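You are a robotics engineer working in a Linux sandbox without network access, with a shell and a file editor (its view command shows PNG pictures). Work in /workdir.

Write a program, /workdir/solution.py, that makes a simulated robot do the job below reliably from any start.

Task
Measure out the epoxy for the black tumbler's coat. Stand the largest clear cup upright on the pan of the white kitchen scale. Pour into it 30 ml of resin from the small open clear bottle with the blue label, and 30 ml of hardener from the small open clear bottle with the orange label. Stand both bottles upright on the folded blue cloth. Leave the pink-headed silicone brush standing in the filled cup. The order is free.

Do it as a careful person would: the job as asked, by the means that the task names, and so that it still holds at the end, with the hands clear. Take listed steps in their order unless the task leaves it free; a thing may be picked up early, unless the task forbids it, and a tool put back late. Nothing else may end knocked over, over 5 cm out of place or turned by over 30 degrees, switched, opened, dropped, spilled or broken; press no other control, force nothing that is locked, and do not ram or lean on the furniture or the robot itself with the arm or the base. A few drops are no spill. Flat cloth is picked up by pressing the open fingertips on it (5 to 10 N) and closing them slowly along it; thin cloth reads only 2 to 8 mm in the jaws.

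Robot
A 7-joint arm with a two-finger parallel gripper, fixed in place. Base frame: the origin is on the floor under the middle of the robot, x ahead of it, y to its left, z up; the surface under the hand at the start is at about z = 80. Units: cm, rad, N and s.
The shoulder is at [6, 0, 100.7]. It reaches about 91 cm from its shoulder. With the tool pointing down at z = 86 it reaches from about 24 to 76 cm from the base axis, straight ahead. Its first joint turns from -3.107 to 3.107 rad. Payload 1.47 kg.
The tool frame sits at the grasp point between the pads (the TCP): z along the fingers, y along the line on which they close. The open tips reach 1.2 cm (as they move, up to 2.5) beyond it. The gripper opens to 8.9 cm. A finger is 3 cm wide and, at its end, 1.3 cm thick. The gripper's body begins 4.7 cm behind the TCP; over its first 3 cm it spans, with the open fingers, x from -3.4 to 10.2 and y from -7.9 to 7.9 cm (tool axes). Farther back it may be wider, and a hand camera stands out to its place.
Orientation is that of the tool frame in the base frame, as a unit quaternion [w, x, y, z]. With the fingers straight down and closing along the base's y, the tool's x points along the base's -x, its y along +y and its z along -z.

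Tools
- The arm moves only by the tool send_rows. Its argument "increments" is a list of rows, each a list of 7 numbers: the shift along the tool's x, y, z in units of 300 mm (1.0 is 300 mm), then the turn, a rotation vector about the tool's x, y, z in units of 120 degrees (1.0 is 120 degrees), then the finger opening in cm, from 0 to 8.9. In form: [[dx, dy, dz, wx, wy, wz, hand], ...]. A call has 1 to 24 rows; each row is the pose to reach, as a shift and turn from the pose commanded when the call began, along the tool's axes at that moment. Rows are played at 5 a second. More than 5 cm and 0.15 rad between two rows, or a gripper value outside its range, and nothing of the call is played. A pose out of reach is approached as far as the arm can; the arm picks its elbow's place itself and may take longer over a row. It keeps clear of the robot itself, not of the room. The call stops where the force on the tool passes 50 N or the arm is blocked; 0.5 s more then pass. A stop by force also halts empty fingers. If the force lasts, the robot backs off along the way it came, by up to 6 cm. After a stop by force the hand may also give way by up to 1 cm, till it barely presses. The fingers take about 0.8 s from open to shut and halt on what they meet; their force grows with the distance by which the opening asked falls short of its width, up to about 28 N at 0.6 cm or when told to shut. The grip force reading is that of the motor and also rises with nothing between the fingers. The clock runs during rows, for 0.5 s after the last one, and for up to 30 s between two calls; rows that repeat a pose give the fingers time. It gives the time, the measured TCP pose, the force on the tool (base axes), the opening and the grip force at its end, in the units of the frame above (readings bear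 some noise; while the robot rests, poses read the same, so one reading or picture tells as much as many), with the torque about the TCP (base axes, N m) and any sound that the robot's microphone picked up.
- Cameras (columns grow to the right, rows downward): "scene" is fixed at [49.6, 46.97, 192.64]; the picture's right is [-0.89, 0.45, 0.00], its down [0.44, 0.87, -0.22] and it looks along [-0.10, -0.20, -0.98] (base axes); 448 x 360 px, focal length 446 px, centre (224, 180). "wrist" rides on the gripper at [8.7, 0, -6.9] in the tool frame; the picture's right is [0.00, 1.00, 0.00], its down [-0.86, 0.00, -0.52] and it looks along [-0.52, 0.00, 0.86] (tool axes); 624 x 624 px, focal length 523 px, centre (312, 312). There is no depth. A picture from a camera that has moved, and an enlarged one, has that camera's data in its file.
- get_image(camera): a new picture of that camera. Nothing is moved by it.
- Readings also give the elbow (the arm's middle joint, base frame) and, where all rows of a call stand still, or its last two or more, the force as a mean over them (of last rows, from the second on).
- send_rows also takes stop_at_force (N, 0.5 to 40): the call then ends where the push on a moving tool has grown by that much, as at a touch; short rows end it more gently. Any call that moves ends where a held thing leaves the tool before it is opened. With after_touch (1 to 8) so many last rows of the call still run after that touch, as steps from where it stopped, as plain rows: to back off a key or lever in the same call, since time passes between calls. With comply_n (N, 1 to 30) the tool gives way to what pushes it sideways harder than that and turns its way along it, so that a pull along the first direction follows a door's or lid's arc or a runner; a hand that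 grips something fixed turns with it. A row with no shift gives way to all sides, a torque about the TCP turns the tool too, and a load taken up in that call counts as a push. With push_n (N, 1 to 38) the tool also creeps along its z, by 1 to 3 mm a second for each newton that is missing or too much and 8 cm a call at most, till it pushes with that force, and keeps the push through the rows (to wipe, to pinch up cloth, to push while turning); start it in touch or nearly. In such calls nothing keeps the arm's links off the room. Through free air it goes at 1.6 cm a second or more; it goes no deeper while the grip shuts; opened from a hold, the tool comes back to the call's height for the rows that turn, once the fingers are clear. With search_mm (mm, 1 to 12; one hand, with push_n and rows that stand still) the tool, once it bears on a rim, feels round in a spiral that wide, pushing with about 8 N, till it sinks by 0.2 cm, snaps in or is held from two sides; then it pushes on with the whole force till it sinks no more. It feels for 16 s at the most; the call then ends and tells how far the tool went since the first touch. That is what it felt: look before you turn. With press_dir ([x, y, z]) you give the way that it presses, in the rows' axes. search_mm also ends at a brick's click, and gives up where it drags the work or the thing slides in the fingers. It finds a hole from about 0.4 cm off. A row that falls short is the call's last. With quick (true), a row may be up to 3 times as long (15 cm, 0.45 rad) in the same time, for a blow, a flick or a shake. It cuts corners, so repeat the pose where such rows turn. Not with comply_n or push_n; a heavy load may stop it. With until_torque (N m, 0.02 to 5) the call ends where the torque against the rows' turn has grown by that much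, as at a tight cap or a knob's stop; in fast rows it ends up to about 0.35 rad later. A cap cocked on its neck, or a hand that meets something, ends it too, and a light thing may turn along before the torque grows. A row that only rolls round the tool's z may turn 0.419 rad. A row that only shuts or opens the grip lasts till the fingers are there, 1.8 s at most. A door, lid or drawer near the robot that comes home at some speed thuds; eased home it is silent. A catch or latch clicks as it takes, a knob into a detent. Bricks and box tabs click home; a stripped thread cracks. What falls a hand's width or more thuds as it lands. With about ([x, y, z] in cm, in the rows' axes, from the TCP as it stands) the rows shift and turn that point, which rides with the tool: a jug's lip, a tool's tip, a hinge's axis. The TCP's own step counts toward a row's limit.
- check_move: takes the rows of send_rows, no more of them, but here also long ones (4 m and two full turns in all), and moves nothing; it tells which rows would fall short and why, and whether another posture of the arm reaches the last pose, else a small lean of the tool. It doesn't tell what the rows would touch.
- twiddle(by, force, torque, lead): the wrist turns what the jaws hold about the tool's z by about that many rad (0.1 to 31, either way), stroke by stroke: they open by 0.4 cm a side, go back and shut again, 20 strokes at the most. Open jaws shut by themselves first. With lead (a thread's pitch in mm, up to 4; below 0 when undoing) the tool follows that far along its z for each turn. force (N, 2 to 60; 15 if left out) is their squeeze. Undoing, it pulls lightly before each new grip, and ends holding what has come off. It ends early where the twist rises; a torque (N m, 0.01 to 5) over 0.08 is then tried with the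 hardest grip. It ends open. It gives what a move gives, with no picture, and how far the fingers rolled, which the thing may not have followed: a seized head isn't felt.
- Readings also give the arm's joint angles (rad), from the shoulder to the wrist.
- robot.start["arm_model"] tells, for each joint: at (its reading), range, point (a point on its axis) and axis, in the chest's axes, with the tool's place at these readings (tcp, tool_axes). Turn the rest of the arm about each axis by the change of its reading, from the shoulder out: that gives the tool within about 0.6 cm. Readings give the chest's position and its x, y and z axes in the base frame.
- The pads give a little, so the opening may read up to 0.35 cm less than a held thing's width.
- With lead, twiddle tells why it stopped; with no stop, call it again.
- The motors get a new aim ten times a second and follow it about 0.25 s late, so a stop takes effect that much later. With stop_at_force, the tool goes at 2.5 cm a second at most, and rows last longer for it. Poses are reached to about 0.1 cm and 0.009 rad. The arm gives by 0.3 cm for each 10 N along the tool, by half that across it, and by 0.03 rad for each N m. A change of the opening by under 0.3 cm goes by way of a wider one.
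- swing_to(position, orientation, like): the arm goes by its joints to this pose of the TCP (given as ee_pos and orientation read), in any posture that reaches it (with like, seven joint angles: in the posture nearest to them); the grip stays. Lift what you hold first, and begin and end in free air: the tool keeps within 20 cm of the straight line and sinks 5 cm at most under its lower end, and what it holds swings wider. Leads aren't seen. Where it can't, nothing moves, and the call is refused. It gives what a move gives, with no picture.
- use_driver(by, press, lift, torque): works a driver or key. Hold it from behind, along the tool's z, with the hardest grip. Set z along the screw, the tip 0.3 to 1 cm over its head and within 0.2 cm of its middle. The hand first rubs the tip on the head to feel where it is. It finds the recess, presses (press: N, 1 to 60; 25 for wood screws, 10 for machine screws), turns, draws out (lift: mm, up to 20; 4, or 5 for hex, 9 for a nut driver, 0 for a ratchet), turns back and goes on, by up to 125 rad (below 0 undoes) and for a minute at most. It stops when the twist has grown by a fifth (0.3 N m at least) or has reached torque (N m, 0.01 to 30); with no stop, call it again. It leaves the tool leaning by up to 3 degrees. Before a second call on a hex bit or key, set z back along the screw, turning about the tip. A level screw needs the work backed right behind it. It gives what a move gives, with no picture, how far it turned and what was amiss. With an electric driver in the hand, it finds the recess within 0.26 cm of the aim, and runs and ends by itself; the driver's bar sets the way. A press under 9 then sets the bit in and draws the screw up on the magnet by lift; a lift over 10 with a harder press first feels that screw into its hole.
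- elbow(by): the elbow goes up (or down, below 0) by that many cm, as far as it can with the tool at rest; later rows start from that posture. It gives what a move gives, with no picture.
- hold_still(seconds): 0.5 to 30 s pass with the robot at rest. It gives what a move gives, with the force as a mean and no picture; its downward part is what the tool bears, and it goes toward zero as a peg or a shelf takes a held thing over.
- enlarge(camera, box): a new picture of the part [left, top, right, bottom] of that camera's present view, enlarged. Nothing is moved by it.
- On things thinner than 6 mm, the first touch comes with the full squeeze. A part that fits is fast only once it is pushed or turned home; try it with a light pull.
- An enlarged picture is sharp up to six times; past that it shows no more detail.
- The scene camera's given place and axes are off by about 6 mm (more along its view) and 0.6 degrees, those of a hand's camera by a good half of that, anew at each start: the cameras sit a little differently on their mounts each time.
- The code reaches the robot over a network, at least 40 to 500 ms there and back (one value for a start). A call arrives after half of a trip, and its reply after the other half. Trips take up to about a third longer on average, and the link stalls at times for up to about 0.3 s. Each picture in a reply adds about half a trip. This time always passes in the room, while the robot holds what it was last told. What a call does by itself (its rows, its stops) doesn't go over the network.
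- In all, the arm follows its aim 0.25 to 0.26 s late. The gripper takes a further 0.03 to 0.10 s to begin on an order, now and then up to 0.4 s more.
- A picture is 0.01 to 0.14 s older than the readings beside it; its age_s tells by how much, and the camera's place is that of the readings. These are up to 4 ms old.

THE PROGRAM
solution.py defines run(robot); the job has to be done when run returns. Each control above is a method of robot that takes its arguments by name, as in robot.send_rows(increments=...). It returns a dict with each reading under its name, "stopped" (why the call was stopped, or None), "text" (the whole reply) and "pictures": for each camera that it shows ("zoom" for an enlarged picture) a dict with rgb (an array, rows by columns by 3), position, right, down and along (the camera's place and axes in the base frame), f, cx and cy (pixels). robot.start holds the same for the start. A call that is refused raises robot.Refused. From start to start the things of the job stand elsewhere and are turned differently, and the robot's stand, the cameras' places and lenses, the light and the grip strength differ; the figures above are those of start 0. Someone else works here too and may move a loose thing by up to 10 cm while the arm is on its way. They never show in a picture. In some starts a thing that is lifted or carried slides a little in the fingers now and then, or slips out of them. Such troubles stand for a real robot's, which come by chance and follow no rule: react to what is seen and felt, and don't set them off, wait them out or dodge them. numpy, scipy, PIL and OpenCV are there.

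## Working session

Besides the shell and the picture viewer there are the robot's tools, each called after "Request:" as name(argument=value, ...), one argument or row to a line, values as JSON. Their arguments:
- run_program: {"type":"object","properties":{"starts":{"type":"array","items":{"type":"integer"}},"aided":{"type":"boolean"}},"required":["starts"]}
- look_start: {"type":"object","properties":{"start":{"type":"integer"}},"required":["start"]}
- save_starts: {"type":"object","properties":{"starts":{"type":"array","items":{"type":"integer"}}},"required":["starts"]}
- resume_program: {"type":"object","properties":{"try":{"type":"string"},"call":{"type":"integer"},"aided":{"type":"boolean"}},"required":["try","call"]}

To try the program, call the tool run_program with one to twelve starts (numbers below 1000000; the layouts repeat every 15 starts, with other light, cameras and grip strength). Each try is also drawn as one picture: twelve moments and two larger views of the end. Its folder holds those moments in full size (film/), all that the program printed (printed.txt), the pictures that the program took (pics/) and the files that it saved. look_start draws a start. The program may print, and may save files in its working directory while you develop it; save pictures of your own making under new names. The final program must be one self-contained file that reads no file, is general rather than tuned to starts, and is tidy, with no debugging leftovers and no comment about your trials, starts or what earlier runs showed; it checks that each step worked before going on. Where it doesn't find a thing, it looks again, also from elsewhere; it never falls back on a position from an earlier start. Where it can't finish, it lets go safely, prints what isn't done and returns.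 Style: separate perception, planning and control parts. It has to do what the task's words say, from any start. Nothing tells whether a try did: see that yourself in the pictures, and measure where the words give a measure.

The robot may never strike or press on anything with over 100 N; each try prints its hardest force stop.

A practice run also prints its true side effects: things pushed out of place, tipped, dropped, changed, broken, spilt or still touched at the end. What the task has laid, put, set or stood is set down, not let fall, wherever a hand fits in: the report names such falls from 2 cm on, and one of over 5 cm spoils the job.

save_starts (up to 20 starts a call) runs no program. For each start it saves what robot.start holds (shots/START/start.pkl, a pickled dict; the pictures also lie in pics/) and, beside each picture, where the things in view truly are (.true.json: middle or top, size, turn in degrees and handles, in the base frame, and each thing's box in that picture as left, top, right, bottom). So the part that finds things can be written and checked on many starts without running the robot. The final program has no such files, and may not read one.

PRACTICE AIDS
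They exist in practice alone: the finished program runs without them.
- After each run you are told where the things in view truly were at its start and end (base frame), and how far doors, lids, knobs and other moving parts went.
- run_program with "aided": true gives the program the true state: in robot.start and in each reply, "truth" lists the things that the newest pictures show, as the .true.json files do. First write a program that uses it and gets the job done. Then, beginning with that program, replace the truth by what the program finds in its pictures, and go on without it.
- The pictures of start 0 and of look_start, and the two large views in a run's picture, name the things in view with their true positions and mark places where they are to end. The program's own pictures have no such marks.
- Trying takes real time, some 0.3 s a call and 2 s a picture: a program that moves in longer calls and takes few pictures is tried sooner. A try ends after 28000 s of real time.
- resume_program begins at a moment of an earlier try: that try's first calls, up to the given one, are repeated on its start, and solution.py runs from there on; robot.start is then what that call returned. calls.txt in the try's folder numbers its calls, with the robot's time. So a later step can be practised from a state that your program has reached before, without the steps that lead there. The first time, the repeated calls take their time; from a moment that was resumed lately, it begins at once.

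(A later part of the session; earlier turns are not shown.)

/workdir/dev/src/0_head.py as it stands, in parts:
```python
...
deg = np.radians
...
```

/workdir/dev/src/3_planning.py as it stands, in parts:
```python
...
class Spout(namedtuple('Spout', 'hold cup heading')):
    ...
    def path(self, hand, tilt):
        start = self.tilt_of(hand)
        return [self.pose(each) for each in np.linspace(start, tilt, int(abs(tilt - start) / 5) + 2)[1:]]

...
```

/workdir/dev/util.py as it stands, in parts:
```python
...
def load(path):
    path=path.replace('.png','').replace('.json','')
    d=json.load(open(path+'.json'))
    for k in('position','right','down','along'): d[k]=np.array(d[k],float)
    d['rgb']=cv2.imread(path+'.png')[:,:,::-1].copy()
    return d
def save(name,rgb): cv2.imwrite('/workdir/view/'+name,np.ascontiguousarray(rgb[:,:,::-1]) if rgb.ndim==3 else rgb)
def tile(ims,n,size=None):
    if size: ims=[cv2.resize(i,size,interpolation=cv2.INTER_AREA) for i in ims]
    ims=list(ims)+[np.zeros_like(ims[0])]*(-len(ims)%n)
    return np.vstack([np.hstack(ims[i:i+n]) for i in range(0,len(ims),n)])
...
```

```bash
cd /workdir; for s in 48 50; do echo == $s; awk '/> stand_on_cloth/{n++} n==2' runs/019_start$s/log.txt | cut -c1-200 | sed -e 's/np.float64//g' -e 's/array//g' | head -24; done; echo; awk '/> stand_on_cloth/{n++} n==1' runs/019_start48/log.txt | cut -c1-150 | head -22
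```

```text
== 48
> stand_on_cloth
  #178 image wrist
    ring (([ 3.93,  0.  , -2.44]), (54.3))
    TRUE fast hardener bottle [ 43.2  29.8 100.1] -> [ 43.1  29.8 104.3] 92.0 0
  #179 send_ n=2 t=325.7 p=[43.11, 29.81, 104.91] o=5.06 F=[0.1, 0.3, -0.4] q=[ 0.46 -0.4   0.03  2.51  1.4   0.67 -1.8 ]  
> choose hardener
< choose (([23.86, 54.68, 89.92]), 51, (-1.22))
    TRUE fast hardener bottle [ 43.1  29.8 104.3] -> [ 24.   54.4 104.6] 145.0 24
  #181 send_ n=9 t=328.6 p=[23.89, 54.56, 105.15] o=5.06 F=[0.1, -0.1, -0.7] q=[ 0.68  0.1   0.41  1.85  0.62  0.97 -1.37]  
  #182 image scene
> set_down
    TRUE fast hardener bottle [ 23.9  54.4 104.5] -> [24.  54.4 91.8] 145.0 24
  #183 send_ n=6 t=330.9 p=[23.88, 54.63, 92.39] o=5.06 F=[-0.4, -0.4, -1.2] q=[ 0.69  0.25  0.45  2.03  0.71  0.68 -1.56]  
    TRUE fast hardener bottle [24.  54.4 91.8] -> [24.  54.6 89.1] 145.0 24
  #184 send_ n=14 t=334.1 p=[23.87, 54.79, 89.64] o=5.06 F=[0.8, 0.6, -0.3] q=[ 0.69  0.3   0.46  2.04  0.72  0.62 -1.6 ] stopped in row 12: the force on the tool changed by as much as was asked; the 
    TRUE fast hardener bottle [24.  54.6 89.1] -> [24.4 53.6 89.2] 143.0 17
  #185 send_ n=2 t=335.7 p=[23.87, 54.79, 89.64] o=7.59 F=[-0.4, 0.2, 0.6] q=[ 0.69  0.3   0.46  2.04  0.72  0.62 -1.6 ]  
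    TRUE fast hardener bottle [24.4 53.6 89.2] -> [27.4 42.4 82.6] -170.0 90
  #186 send_ n=5 t=337.4 p=[26.67, 50.22, 96.91] o=7.59 F=[-1.3, 0.1, -0.2] q=[ 0.59  0.1   0.42  2.06  0.72  0.85 -1.59]  
  #187 send_ n=3 t=338.8 p=[26.76, 50.15, 104.96] o=7.59 F=[0.5, -0.2, 0.2] q=[ 0.57  0.02  0.41  1.93  0.66  1.04 -1.47]  
> make_safe
> bottle_is_on_cloth hardener
  #188 swing n=0 t=341.4 p=[21.1, 50.43, 105.96] o=7.59 F=[-0.7, 0.4, 0.2] q=[ 1.23 -0.21  0.04  2.21  0.01  0.61 -0.01]  
  #189 send_ n=2 t=342.7 p=[21.13, 50.42, 105.95] o=8.89 F=[-0.7, -0.8, -0.4] q=[ 1.23 -0.21  0.04  2.21  0.03  0.6  -0.02]  
== 50
> stand_on_cloth
  #157 image wrist
    ring (([ 4.03,  0.  , -2.34]), (54.5))
    TRUE fast hardener bottle [39.8 19.3 99.8] -> [ 39.8  19.3 104.4] 62.0 0
  #158 send_ n=2 t=259.3 p=[39.81, 19.29, 105.05] o=5.08 F=[0.5, 0.1, -1.1] q=[ 0.61 -0.74 -0.37  2.73  1.    0.69 -1.65]  
> choose hardener
< choose (([20.02, 49.14, 89.96]), 52, (-1.01))
    TRUE fast hardener bottle [ 39.8  19.3 104.4] -> [ 20.1  49.  104.4] 117.0 24
  #160 send_ n=11 t=262.2 p=[19.97, 49.23, 105.03] o=5.08 F=[0.5, 0.7, -1.4] q=[ 0.96 -0.11  0.12  2.07  0.69  1.   -1.43]  
  #161 image scene
> set_down
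    TRUE fast hardener bottle [ 20.1  49.  104.4] -> [20.3 48.9 92. ] 117.0 24
  #162 send_ n=6 t=264.3 p=[20.2, 49.09, 92.54] o=5.08 F=[0.1, 0.2, -0.5] q=[ 0.98  0.04  0.15  2.25  0.86  0.72 -1.69]  
  #163 send_ n=1 t=265.1 p=[19.93, 49.15, 92.43] o=5.08 F=[-0.5, 0.3, -1.4] q=[ 0.98  0.04  0.16  2.25  0.86  0.72 -1.69]  
    TRUE fast hardener bottle [20.1 48.9 91.9] -> [20.2 48.9 89.1] 117.0 24
  #164 send_ n=14 t=268.1 p=[20.01, 49.13, 89.64] o=5.08 F=[-0.5, 0.7, 0.3] q=[ 0.98  0.09  0.17  2.27  0.92  0.66 -1.76] stopped in row 12: the force on the tool changed by as much as was asked; the 
    TRUE fast hardener bottle [20.2 48.9 89.1] -> [20.7 48.1 89.2] 117.0 17
  #165 send_ n=2 t=269.5 p=[20.01, 49.13, 89.64] o=7.62 F=[-0.8, 0.0, -0.3] q=[ 0.98  0.09  0.17  2.27  0.92  0.66 -1.76]  
    TRUE fast hardener bottle [20.7 48.1 89.2] -> [28.2 40.2 82.6] 45.0 90
  #166 send_ n=5 t=271.1 p=[23.01, 44.95, 96.93] o=7.62 F=[0.2, -0.6, -0.3] q=[ 0.9  -0.1   0.1   2.27  0.78  0.89 -1.68]  
  #167 send_ n=3 t=272.2 p=[23.25, 44.86, 104.92] o=7.62 F=[-0.1, 0.1, -0.4] q=[ 0.87 -0.18  0.1   2.13  0.69  1.07 -1.54]  
> make_safe
> bottle_is_on_cloth hardener
  #168 swing n=0 t=274.2 p=[17.39, 44.89, 105.97] o=7.62 F=[0.2, 0.0, 0.5] q=[ 0.48 -0.59  0.72  2.37  0.64  0.76 -0.46]  

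> stand_on_cloth
  #126 image wrist
    ring (array([ 3.95,  0.  , -2.23]), np.float64(29.0))
    TRUE fast resin bottle [36.5 36.6 99.9] -> [ 36.4  36.5 104.4] 47.0 0
  #127 send_ n=2 t=224.2 p=[36.26, 36.5, 105.11] o=5.15 F=[0.1, 0.9, -1.5] q=[ 0.85 -0.41  0.2   2.51 -1.31  0.6   1.76]  
> choose resin
< choose (array([16.25, 62.14, 89.66]), -50, np.float64(-1.21))
    TRUE fast resin bottle [ 36.4  36.5 104.4] -> [ 16.7  62.5 104.2] 62.0 0
  #129 send_ n=10 t=227.4 p=[16.55, 62.4, 104.91] o=5.15 F=[0.2, 0.8, -0.3] q=[ 1.12  0.28  0.6   1.81 -1.36  1.08  1.84]  
  #130 image scene
> set_down
    TRUE fast resin bottle [ 16.7  62.4 104.2] -> [16.3 62.1 91.5] 62.0 0
  #131 send_ n=6 t=229.8 p=[16.13, 61.98, 92.2] o=5.15 F=[-1.5, -0.7, -0.6] q=[ 1.21  0.45  0.51  1.91 -1.58  1.06  2.16]  
  #132 send_ n=1 t=230.7 p=[16.27, 62.2, 92.16] o=5.15 F=[-0.5, 0.2, -1.3] q=[ 1.21  0.46  0.51  1.9  -1.57  1.06  2.14]  
    TRUE fast resin bottle [16.4 62.3 91.5] -> [16.4 62.3 88.9] 62.0 0
  #133 send_ n=14 t=233.7 p=[16.28, 62.23, 89.62] o=5.15 F=[0.5, -0.7, 0.9] q=[ 1.22  0.51  0.49  1.9  -1.61  1.07  2.19] stopped in row 11: the force
  #134 send_ n=2 t=235.2 p=[16.28, 62.23, 89.62] o=7.56 F=[0.4, 0.7, 0.7] q=[ 1.22  0.51  0.49  1.9  -1.61  1.07  2.19]  
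  #135 send_ n=5 t=237.1 p=[9.55, 58.08, 94.03] o=7.56 F=[0.6, -0.1, -0.2] q=[ 1.28  0.34  0.58  2.01 -1.45  1.16  2.17]  
  #136 send_ n=4 t=238.6 p=[9.51, 58.21, 105.04] o=7.56 F=[-0.5, 0.0, -0.1] q=[ 1.23  0.17  0.62  1.92 -1.27  1.18  1.91]  
> make_safe
> bottle_is_on_cloth resin
  #137 swing n=0 t=241.7 p=[15.39, 56.24, 106.04] o=7.56 F=[-0.8, -0.4, 0.3] q=[ 1.36 -0.06  0.04  2.06  0.01  0.61 -0.01]  
```

```bash
cd /workdir; cat > dev/collect.py <<'E'
# collect held-bottle pictures with the logged ring results
import sys,re; sys.path.insert(0,'/workdir/dev')
from tp import *
def pics_of(run):
    fs=sorted(glob.glob(f'/workdir/runs/{run}/pics/*_wrist.png'))[1:]
    L=open(f'/workdir/runs/{run}/log.txt').read().split('\n')
    m=[float(x) for x in re.findall(r'-?\d+\.\d*',[l for l in L if l.startswith('MOUNT')][0])]; m=np.array(m[:3]+list(deg(m[3:6])))
    calls=[l.split() for l in open(f'/workdir/runs/{run}/calls.txt')]
    return fs,L,m
if __name__=='__main__':
    fs,L,m=pics_of(sys.argv[1]); print(len(fs),sum('image wrist' in l for l in L),m, [os.path.basename(f) for f in fs[:30]])
E
python3 dev/collect.py 019_start50; du -sh runs/019_start50
```

```text
237 237 [-0.08  0.23  0.38  0.   -0.   -0.  ] ['002_wrist.png', '005_wrist.png', '007_wrist.png', '010_wrist.png', '014_wrist.png', '019_wrist.png', '023_wrist.png', '027_wrist.png', '030_wrist.png', '034_wrist.png', '038_wrist.png', '041_wrist.png', '044_wrist.png', '047_wrist.png', '051_wrist.png', '053_wrist.png', '062_wrist.png', '076_wrist.png', '080_wrist.png', '083_wrist.png', '087_wrist.png', '091_wrist.png', '094_wrist.png', '096_wrist.png', '100_wrist.png', '105_wrist.png', '108_wrist.png', '112_wrist.png', '115_wrist.png', '118_wrist.png']
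107M	runs/019_start50
```

```bash
cd /workdir; cat > dev/collect.py <<'E'
# collect held-bottle pictures with the logged ring results
import sys,re; sys.path.insert(0,'/workdir/dev')
from tp import *
def held_pics(run):
    fs=sorted(glob.glob(f'/workdir/runs/{run}/pics/*_wrist.png'),key=lambda f:int(os.path.basename(f).split('_')[0]))[1:]
    L=open(f'/workdir/runs/{run}/log.txt').read().split('\n')
    m=[float(x) for x in re.findall(r'-?\d+\.\d*',[l for l in L if l.startswith('MOUNT')][0])]; m=np.array(m[:3]+list(deg(m[3:6])))
    k=-1; name=None; out={}
    for l in L:
        if 'image wrist' in l: k+=1
        if l.startswith('> take '): name=l.split()[2]
        if l.startswith('    ring'):
            v=[float(x) for x in re.findall(r'-?\d+\.\d*',l.replace('float64',''))]; out[k]=(run,fs[k],name,m,v)
    return list(out.values())
if __name__=='__main__':
    A=[]
    for run in sys.argv[2:]:
        h=held_pics(run); print(run,' '.join(f'{x[4][-1]:.0f}' if x[4] else 'N' for x in h[:45]))
        for x in h[:32]:
            p=load(x[1]); p['rgb']=cv2.imencode('.png',p['rgb'])[1]; A.append((*x,p))
    for i in range(0,len(A),70): pickle.dump(A[i:i+70],open(f'/workdir/dev/data/held_{sys.argv[1]}_{i//70}.pkl','wb'))
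E
python3 dev/collect.py a 019_start{40,47,48,49,50,52,53,54}; ls -la dev/data/held*; python3 - <<'E'
import sys; sys.path.insert(0,'dev')
from tp import *
A=[x for f in sorted(glob.glob('dev/data/held_a*')) for x in pickle.load(open(f,'rb'))]
bad=[x for x in A if x[4] and x[4][-1]>40]
sel={}
for x in bad: sel.setdefault((x[0],x[2]),x)
print(list(sel))
save('a.png',tile([cv2.imdecode(x[5]['rgb'],1)[220:624,110:514] for x in sel.values()],4))
E
```

```text
019_start40 29 28 28 29 29 29 27 28 28 28 29 30 30 30 30 30 30 30 30
019_start47 29 28 29 29 29 29 28 28 29 29 30 30 58 58 59 58 56 29
019_start48 29 29 29 N 29 N N 28 N 29 29 30 30 28 29 29 N N 54
019_start49 30 28 29 59 55 55 29 29 29 30 29 29 29 29 29 29 28 56 55 56 57 30 28 N 28 29 29 29 30 29 29 29 28 29 28 28 28 27 27 27 27 27 28 29 30
019_start50 29 28 29 28 29 28 28 28 28 28 29 30 30 29 29 29 29 54
019_start52 29 29 29 59 30 54 54 54 54 29 30 30 30 30 30 30 52 31 29 29 29 29 29 31 29 28 32 29 28 29 28 29 30 28 30 30 59 57 58 56 57 29
019_start53 30 29 29 30 30 29 29 29 29 30 30 30 30 29 29 29 30
019_start54 30 28 30 N 28 29 58 28 28 29 29 30 29 29 29 29 29 29
-rw-r--r-- 1 agent agent 31475149 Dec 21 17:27 dev/data/held_a_0.pkl
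-rw-r--r-- 1 agent agent 31336212 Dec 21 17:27 dev/data/held_a_1.pkl
-rw-r--r-- 1 agent agent 14616530 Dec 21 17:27 dev/data/held_a_2.pkl
[('019_start47', 'hardener'), ('019_start48', 'hardener'), ('019_start49', 'resin'), ('019_start50', 'hardener'), ('019_start52', 'resin'), ('019_start54', 'resin')]
```

View /workdir/view/a.png

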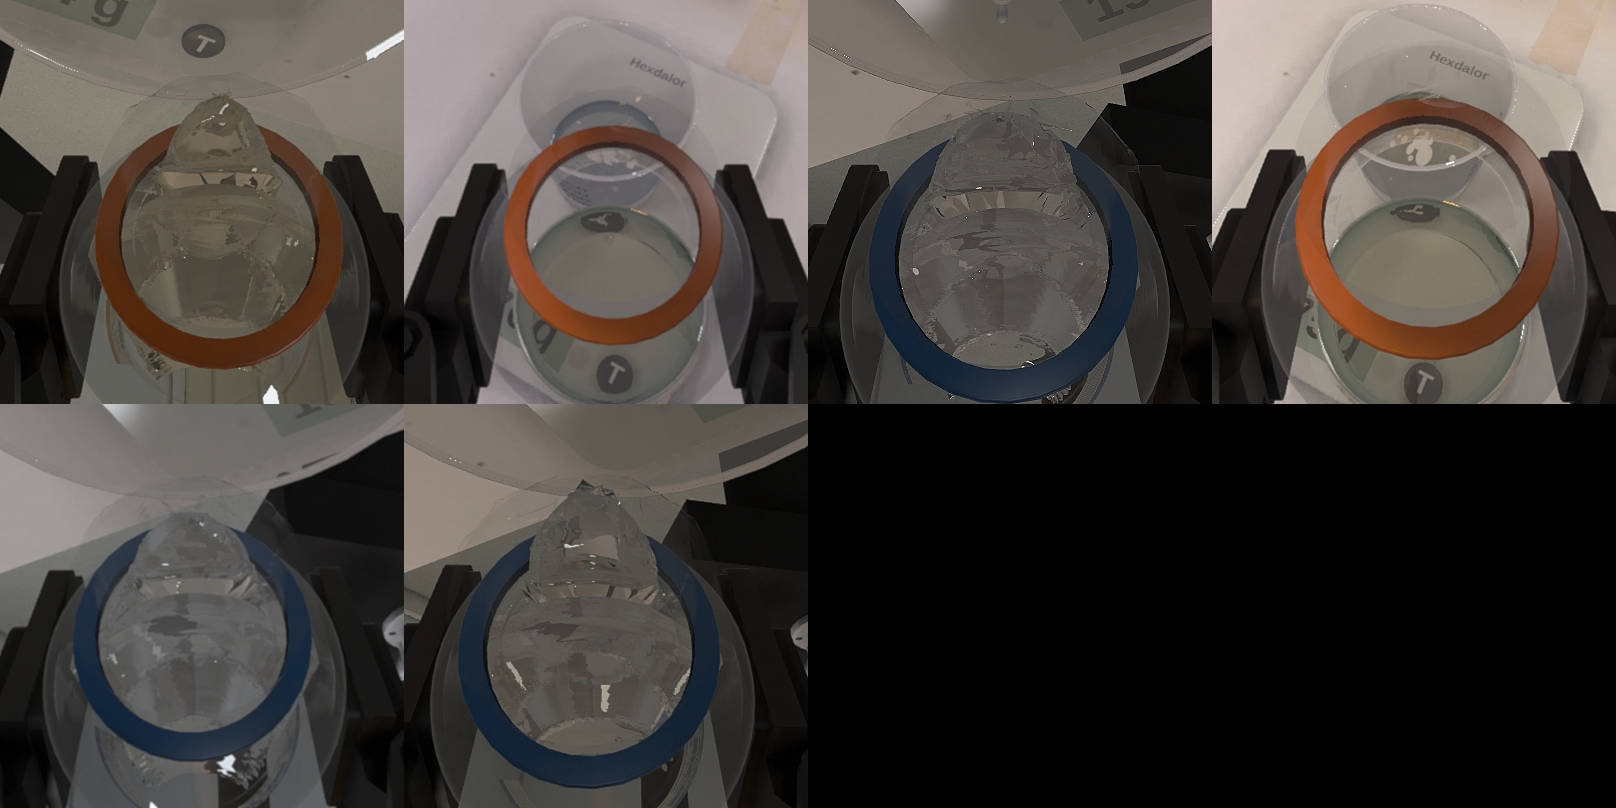

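```bash
cd /workdir; ls; ls dev dev/src dev/data; ls runs | tail -30; wc -l dev/src/*.py
```

```text
dev
pics
runs
shots
solution.py
start0
view
dev:
build.py
collect.py
data
e1.py
e2.py
e3.py
e4.py
e5.py
e6.py
e7.py
ed.py
exp1.py
exp2.py
inks.pkl
kin.py
lg.sh
lib0.py
log.py
nopour.py
sheet.py
src
t1.py
t2.py
t3.py
t4.py
t5.py
to.py
tp.py
tr.py
tr2.py
ts.py
util.py

dev/data:
014
015
016
017
held_a_0.pkl
held_a_1.pkl
held_a_2.pkl
rings41.pkl
rings42.pkl
rings43.pkl
rings44.pkl

dev/src:
0_head.py
1_perception.py
2_reading.py
3_planning.py
4_control.py
5_job.py
011_start0
011_start6
012_start16
012_start17
012_start18
012_start19
012_start20
012_start22
012_start23
012_start24
013_start30
013_start31
013_start36
013_start40
014_start40
015_start36
016_start36
017_start40
018_start41
018_start42
018_start43
018_start44
019_start40
019_start47
019_start48
019_start49
019_start50
019_start52
019_start53
019_start54
   66 dev/src/0_head.py
  275 dev/src/1_perception.py
  204 dev/src/2_reading.py
  252 dev/src/3_planning.py
  105 dev/src/4_control.py
  419 dev/src/5_job.py
 1321 total
```

```bash
cd /workdir; cat dev/src/0_head.py dev/src/1_perception.py
```

```text
"""Measure 30 ml each of resin and hardener into the large cup on the kitchen scale.

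The file has four parts: perception (pictures to places and readings), planning (places to
poses and paths), control (poses to robot calls) and the job, which ties them together.
Lengths are in cm and angles in rad; places are in the base frame unless a name says otherwise.
"""
from collections import namedtuple
from functools import lru_cache, partial
from itertools import product

import cv2
import numpy as np
from scipy.optimize import least_squares
from scipy.spatial.transform import Rotation

LABELS = {'resin': 'blue', 'hardener': 'orange'}
THINGS = ('scale', 'cloth', 'cup', 'resin', 'hardener', 'brush')

# Sizes of the things. Heights are counted from the surface that a thing stands on.
TABLE_Z = 80.0
PAN_Z = TABLE_Z + 1.8
BUTTON_Z = PAN_Z + 0.1
CLOTH_Z = TABLE_Z + 2.0
CupShape = namedtuple('CupShape', 'height rim floor')
LARGE_CUP = CupShape(9.0, 4.13, 3.25)
SMALL_CUP = CupShape(6.6, 3.02, 2.35)
CUP_FLOOR = 0.4
BOTTLE_HEIGHT, BOTTLE_RADIUS, SHOULDER_HEIGHT, LIP_RADIUS = 13.8, 2.6, 11.2, 1.17
RING_HEIGHT, RING_INNER, RING_OUTER = 12.2, 1.12, 1.45
RING_EDGES = (0.14, 0.06, 0.30)  # over RING_HEIGHT: the outer edge, and the two ends of the hole
BRUSH_LENGTH, BRUSH_AXIS, HEAD_LENGTH, HEAD_WIDTH = 15.5, 0.5, 3.6, 1.9
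CLOTH_SIDE = 15.5
SCALE_SIZE, SCALE_OFFSET = (17.0, 22.0), 1.8
DISPLAY_SIZE, BUTTON_RADIUS, BUTTON_OFFSET, PAN_OFFSET = (6.0, 2.4), 0.9, 5.5, 10.5

UP = np.array([0.0, 0.0, 1.0])
deg = np.radians

Pose = namedtuple('Pose', 'p R')


def level(angle):
    """The horizontal unit vector with this heading."""
    return np.array([np.cos(angle), np.sin(angle), 0.0])


def heading_of(vector):
    return float(np.arctan2(vector[1], vector[0]))


def at_height(place, z):
    return np.array([place[0], place[1], z], float)


def apart(a, b):
    """The horizontal distance between two places."""
    return float(np.hypot(a[0] - b[0], a[1] - b[1]))


def turn(vector):
    return Rotation.from_rotvec(vector).as_matrix()


def turn_between(a, b):
    """The rotation vector, in the axes of a, that takes the orientation a to b."""
    return Rotation.from_matrix(a.T @ b).as_rotvec()


# ======================================================================================
# Perception
# ======================================================================================

Sighting = namedtuple('Sighting', 'place heading score')
# How a thing sits in the hand: a point of it in the tool frame, and the hand's pitch that has it as it stood.
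Hold = namedtuple('Hold', 'point pitch')


def remounted(eye, axes, mount):
    """A camera's place and axes after a shift and a turn on its mount, both in its own axes."""
    return eye + mount[:3] @ axes, turn(mount[3:]).T @ axes


class View:
    """A picture with its camera. Its layers are log ratios, which hardly depend on the light."""

    def __init__(self, picture, mount=np.zeros(6)):
        axes = np.array([picture[k] for k in ('right', 'down', 'along')], float)
        self.eye, self.axes = remounted(np.array(picture['position'], float), axes, mount)
        self.focal = float(picture['f'])
        self.centre = np.array([picture['cx'], picture['cy']], float) - 0.5
        log = np.log(np.asarray(picture['rgb'], np.float32) + 8)
        light = log.mean(2)
        red, green, blue = np.moveaxis(log - np.median(log[light >= np.percentile(light, 60)], 0), 2, 0)
        self.grey = (red + green + blue) / 3
        self.colours = {'blue': blue - red,
                        'orange': 1.6 * np.minimum(red - green, green - blue + 0.1),
                        'pink': np.minimum(red - green, 2.5 * (blue - green)),
                        'green': green - (red + blue) / 2}
        self.lit = cv2.erode((self.grey > -0.75).astype(np.float32), np.ones((7, 7)))

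    def project(self, points):
        local = (np.asarray(points, float) - self.eye) @ self.axes.T
        return self.centre + self.focal * local[..., :2] / np.maximum(local[..., 2:], 1e-3)

    def on_plane(self, pixel, z):
        ray = np.append((np.asarray(pixel, float) - self.centre) / self.focal, 1) @ self.axes
        return self.eye + ray * (z - self.eye[2]) / min(ray[2], -1e-3)

    def sample(self, layer, points, outside=np.nan):
        """The layer's values where a two-dimensional array of points is seen."""
        pixels = np.clip(self.project(points), -9, 9999).astype(np.float32)
        return cv2.remap(layer, pixels[..., 0], pixels[..., 1], cv2.INTER_LINEAR, borderValue=float(outside))

    def aim(self, z):
        """The point of the plane z that the picture's middle shows."""
        return self.on_plane(self.centre, z)


def flat_grid(centre, half, resolution, heading=np.pi / 2):
    """Points of a level patch as seen from above, with the heading pointing to its top."""
    xs, ys = (np.arange(-round(h * resolution), round(h * resolution) + 1) / resolution
              for h in np.broadcast_to(half, 2))
    return centre + xs[None, :, None] * level(heading - np.pi / 2) - ys[:, None, None] * level(heading)


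def polar_grid(centre, radii, count=48):
    angles = np.arange(count) * 2 * np.pi / count
    return centre + np.stack([np.cos(angles), np.sin(angles), 0 * angles], 1)[:, None] * radii[None, :, None]


def ring_kernel(inner, outer, resolution, reach):
    x, y = flat_grid(np.zeros(3), reach, resolution)[..., :2].transpose(2, 0, 1)
    radius = np.hypot(x, y)
    kernel = np.clip(np.minimum(radius - inner if inner else 9, outer - radius) * resolution + 0.5, 0, 1)
    return (kernel / kernel.sum()).astype(np.float32), np.arctan2(y, x)


def peaks(score, least, spacing, count=6):
    """The (row, column) of the highest local maxima."""
    size = 2 * int(spacing) + 1
    rows, columns = np.nonzero((score >= cv2.dilate(score, np.ones((size, size)))) & (score > least))
    order = np.argsort(-score[rows, columns])[:count]
    return list(zip(rows[order], columns[order]))


def fit_circle(points, guess):
    """Centre, radius and the distances of the points from the circle; strays have little say."""
    def misses(x):
        return np.hypot(*(points[:, :2] - x[:2]).T) - x[2]
    fit = least_squares(misses, [guess[0], guess[1], np.median(misses([guess[0], guess[1], 0]))],
                        loss='cauchy', f_scale=0.04)
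    return at_height(fit.x, guess[2]), fit.x[2], np.abs(fit.fun)


def blobs(mask, grid, resolution):
    """The points of each connected patch of a mask, with its area."""
    count, labels, stats, _ = cv2.connectedComponentsWithStats(mask.astype(np.uint8))
    return [(grid[labels == k], stats[k, cv2.CC_STAT_AREA] / resolution ** 2)
            for k in range(1, count) if stats[k, cv2.CC_STAT_AREA] > 2 * resolution ** 2]


def bounding_box(points):
    """Middle, length, width and heading of the length of the smallest rectangle round level points."""
    middle, (a, b), angle = cv2.minAreaRect(points[:, :2].astype(np.float32))
    return at_height(middle, points[0, 2]), max(a, b), min(a, b), deg(angle) + (np.pi / 2 if b > a else 0)


def find_bottles(view, colour, floor, around, half):
    """Upright bottles, found by the neck ring that has their label's colour."""
    resolution, layer = 8, view.colours[colour]
    grid = flat_grid(at_height(around, floor + RING_HEIGHT), half, resolution)
    patch = np.clip(view.sample(layer, grid, 0), 0, 0.9)
    band, inside, outside = (cv2.filter2D(patch, -1, ring_kernel(a, b, resolution, 2.2)[0])
                             for a, b in ((RING_INNER, RING_OUTER), (0, 0.9), (1.7, 2.1)))
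    found = []
    for peak in peaks(band - (inside + outside) / 2, 0.1, resolution):
        centre, radii = grid[peak], np.arange(0.75, 1.9, 0.025)
        for _ in range(2):
            rays = polar_grid(centre, radii)
            profile = np.nan_to_num(view.sample(layer, rays))
            rise = profile - np.maximum(profile[:, :4].mean(1), profile[:, -4:].mean(1))[:, None]
            seen = (rise.max(1) > 0.15) & (profile.max(1) > 0.35)
            if seen.mean() < 0.45:
                break
            weight = np.maximum(rise - 0.4 * rise.max(1, keepdims=True), 0)[seen][..., None]
            centre, radius, misses = fit_circle((rays[seen] * weight).sum(1) / weight.sum(1), centre)
        else:
            share = np.sum(misses < 0.08) / len(seen)
            if share > 0.42 and abs(radius - (RING_INNER + RING_OUTER) / 2) < 0.13:
                found.append(Sighting(at_height(centre, floor), 0.0, share))
    return found


def circle_score(view, grid, radius, resolution):
    """For each grid point, the share of a circle round it along which the picture has an edge."""
    patch = cv2.GaussianBlur(view.sample(view.grey, grid, 0), (0, 0), 0.8)
    valid = cv2.erode(view.sample(view.lit, grid, 0), np.ones((5, 5)))
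    gx, gy = (cv2.Sobel(patch, -1, *order) / 8 for order in ((1, 0), (0, 1)))
    weight = valid / (gx * gx + gy * gy + 0.005 ** 2)
    kernel, angle = ring_kernel(radius - 0.17, radius + 0.17, resolution, radius + 0.4)
    return (cv2.filter2D((gx * gx - gy * gy) * weight, -1, kernel * np.cos(2 * angle).astype(np.float32))
            - cv2.filter2D(2 * gx * gy * weight, -1, kernel * np.sin(2 * angle).astype(np.float32)))


def circle_edges(view, centre, radius, reach):
    """Points across a circle, ray by ray, and how sharply the picture bends at each."""
    rays = polar_grid(centre, radius + np.arange(-reach - 0.12, reach + 0.13, 0.02), 288)
    profile, lit = (cv2.blur(view.sample(layer, rays, 0), (3, 8))[::8] for layer in (view.grey, view.lit))
    bend = np.abs(profile[:, 6:-6] - (profile[:, :-12] + profile[:, 12:]) / 2)
    bend *= np.minimum(lit[:, :-12], lit[:, 12:]) > 0.99
    return rays[::8, 6:-6], bend


def circle_share(view, centre, radius):
    """The share of a circle along which its edge stands out from what is near it."""
    _, edge = circle_edges(view, centre, radius, 0.9)
    middle = edge.shape[1] // 2
    on = edge[:, middle - 5:middle + 6].max(1)
    off = np.percentile(np.delete(edge, np.s_[middle - 14:middle + 15], 1), 80, axis=1)
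    return float(np.mean(on > np.maximum(2.2 * off, 0.006)))


def find_cups(view, shape, floor, around, half, empty=True):
    """Upright clear cups of one size, found by the circles of the rim and, if empty, the floor."""
    resolution = 8
    grid = flat_grid(at_height(around, floor + shape.height), half, resolution)
    rim = circle_score(view, grid, shape.rim, resolution)
    base = circle_score(view, grid - UP * (shape.height - CUP_FLOOR), shape.floor, resolution)
    score = 0.7 * rim + 0.3 * cv2.dilate(base, np.ones((3, 3)))
    found = []
    for peak in peaks(np.where(rim > 0.15, score, 0).astype(np.float32), 0.17, 2 * resolution):
        rays, edge = circle_edges(view, grid[peak], shape.rim, 0.25)
        points = rays[np.arange(len(rays)), edge.argmax(1)][edge.max(1) > 0.006]
        if len(points) < len(rays) / 2:
            continue
        centre, radius, _ = fit_circle(points, grid[peak])
        top = circle_share(view, centre, radius)
        bottom = circle_share(view, at_height(centre, floor + CUP_FLOOR), shape.floor) if empty else top - 0.25
        if abs(radius - shape.rim) < 0.22 and top > 0.5 and bottom > 0.35:
            found.append(Sighting(at_height(centre, floor), 0.0, (2 * top + bottom) / 3))
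    return found


def find_cloths(view, around, half):
    """The folded blue cloth, which things before it may cut in pieces; the score is the share of its width in sight."""
    resolution = 4
    grid = flat_grid(at_height(around, CLOTH_Z), half, resolution)
    mask = (view.sample(view.colours['blue'], grid, 0) > 0.6).astype(np.uint8)
    pieces = blobs(cv2.morphologyEx(mask, cv2.MORPH_OPEN, np.ones((5, 5))), grid, resolution)
    largest, area = max(pieces, key=lambda piece: piece[1], default=(None, 0))
    if area < 45:
        return []
    near = [points for points, area in pieces if area > 8 and apart(points.mean(0), largest.mean(0)) < 13]
    for points in (np.vstack(near), largest):
        middle, length, width, heading = bounding_box(points)
        if length < CLOTH_SIDE + 3:
            return [Sighting(middle, heading, min(1.0, width / CLOTH_SIDE))]
    return []


def could_be_part(part, cloth):
    """Whether a piece of cloth that is in sight fits the cloth's known place."""
    return apart(part.place, cloth.place) < 1.8 + 0.7 * CLOTH_SIDE * (1 - part.score)


def find_brushes(view, floor, around, half):
    """The lying brush: the place of its tip, and the heading from the handle to the tip."""
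    resolution = 10
    grid = flat_grid(at_height(around, floor + BRUSH_AXIS + 0.2), half, resolution)
    found = []
    for points, area in blobs(view.sample(view.colours['pink'], grid, 0) > 0.3, grid, resolution):
        middle, length, width, axis = bounding_box(points)
        if abs(length - HEAD_LENGTH) > 0.8 or not 0.9 < width < HEAD_WIDTH + 0.6 or area < 0.7 * length * width:
            continue
        trials = []
        for heading in np.add.outer([axis, axis + np.pi], deg(np.arange(-9, 9.1, 0.5))).ravel():
            strip = flat_grid(at_height(middle, floor + BRUSH_AXIS) - 7.5 * level(heading), (1, 5), 10, heading)
            across = np.nan_to_num(view.sample(view.grey, strip))
            ridge = across[:, 8:13].mean(1) - (across[:, 3:6].min(1) + across[:, 15:18].min(1)) / 2
            trials.append((float(np.clip(ridge, -0.3, 0.3).mean()), heading))
        score, heading = max(trials)
        if score > 0.06:
            found.append(Sighting(at_height(middle + level(heading) * HEAD_LENGTH / 2, floor), heading, score))
    return found


def display_greenness(view, button, heading):
    """How much greener the display would be than its frame, if the scale had this heading."""
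    display = at_height(button, PAN_Z) - BUTTON_OFFSET * level(heading - np.pi / 2)
    half = np.array(DISPLAY_SIZE) / 2
    inner, outer = (view.sample(view.colours['green'], flat_grid(display, size, 8, heading), 0).mean()
                    for size in (half, half + 0.5))
    return (inner - outer) / (1 - np.prod(half) / np.prod(half + 0.5))


def find_scales(view, around, half):
    """The scale: the middle of its pan, and the heading from the display to the pan."""
    resolution = 6
    grid = flat_grid(at_height(around, BUTTON_Z), half, resolution)
    patch = np.clip(view.sample(view.grey, grid, -1), -1, 0.3)
    disc, halo = (cv2.filter2D(patch, -1, ring_kernel(a, b, resolution, 1.7)[0]) for a, b in ((0, 0.85), (1.1, 1.5)))
    found = []
    for peak in peaks(halo - disc, 0.3, resolution, 10):
        rays = polar_grid(grid[peak], np.arange(0.6, 1.3, 0.02))
        slope = np.diff(cv2.blur(np.nan_to_num(view.sample(view.grey, rays)), (5, 1)), axis=1)
        button, radius, misses = fit_circle(rays[np.arange(len(rays)), slope.argmax(1)], grid[peak])
        if abs(radius - BUTTON_RADIUS) > 0.15 or np.mean(misses < 0.1) < 0.7:
            continue
        greenness = partial(display_greenness, view, button)
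        heading = max(deg(np.arange(0, 360, 5)), key=greenness)
        heading = max(heading + deg(np.arange(-4, 4.1, 0.5)), key=greenness)
        pan = button - BUTTON_OFFSET * level(heading - np.pi / 2) + PAN_OFFSET * level(heading)
        scale = Sighting(at_height(pan, PAN_Z), heading, 0.0)
        likeness = display_text(view, scale)[1] if 0.02 < greenness(heading) < 0.15 else 0.0
        if likeness > 0.55:
            found.append(scale._replace(score=likeness))
    return found


def button_of(scale):
    return at_height(display_of(scale) + BUTTON_OFFSET * level(scale.heading - np.pi / 2), BUTTON_Z)


def display_of(scale):
    return scale.place - PAN_OFFSET * level(scale.heading)


def fit_mount(looks):
    """The camera's error on its mount, from (view, scale) pairs that should all show the scale in one place."""
    def misses(x):
        rows = [x[:3] / 0.25, x[3:6] / deg(0.35)]
        for view, scale in looks:
            eye, axes = remounted(view.eye, view.axes, x[:6])
            marks = np.array([button_of(scale), display_of(scale)])
            rays = (marks - view.eye) @ view.axes.T @ axes
            button, display = eye + rays * (marks[:, 2:] - eye[2]) / rays[:, 2:]
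            rows += [(button[:2] - x[6:8]) / 0.025, [np.cross(level(x[8]), button - display)[2] / 0.04]]
        return np.concatenate(rows)
    scale = looks[0][1]
    fit = least_squares(misses, [0, 0, 0, 0, 0, 0, *button_of(scale)[:2], scale.heading - np.pi / 2])
    return fit.x[:6] if np.abs(fit.fun[6:]).max() < 5 else None
```

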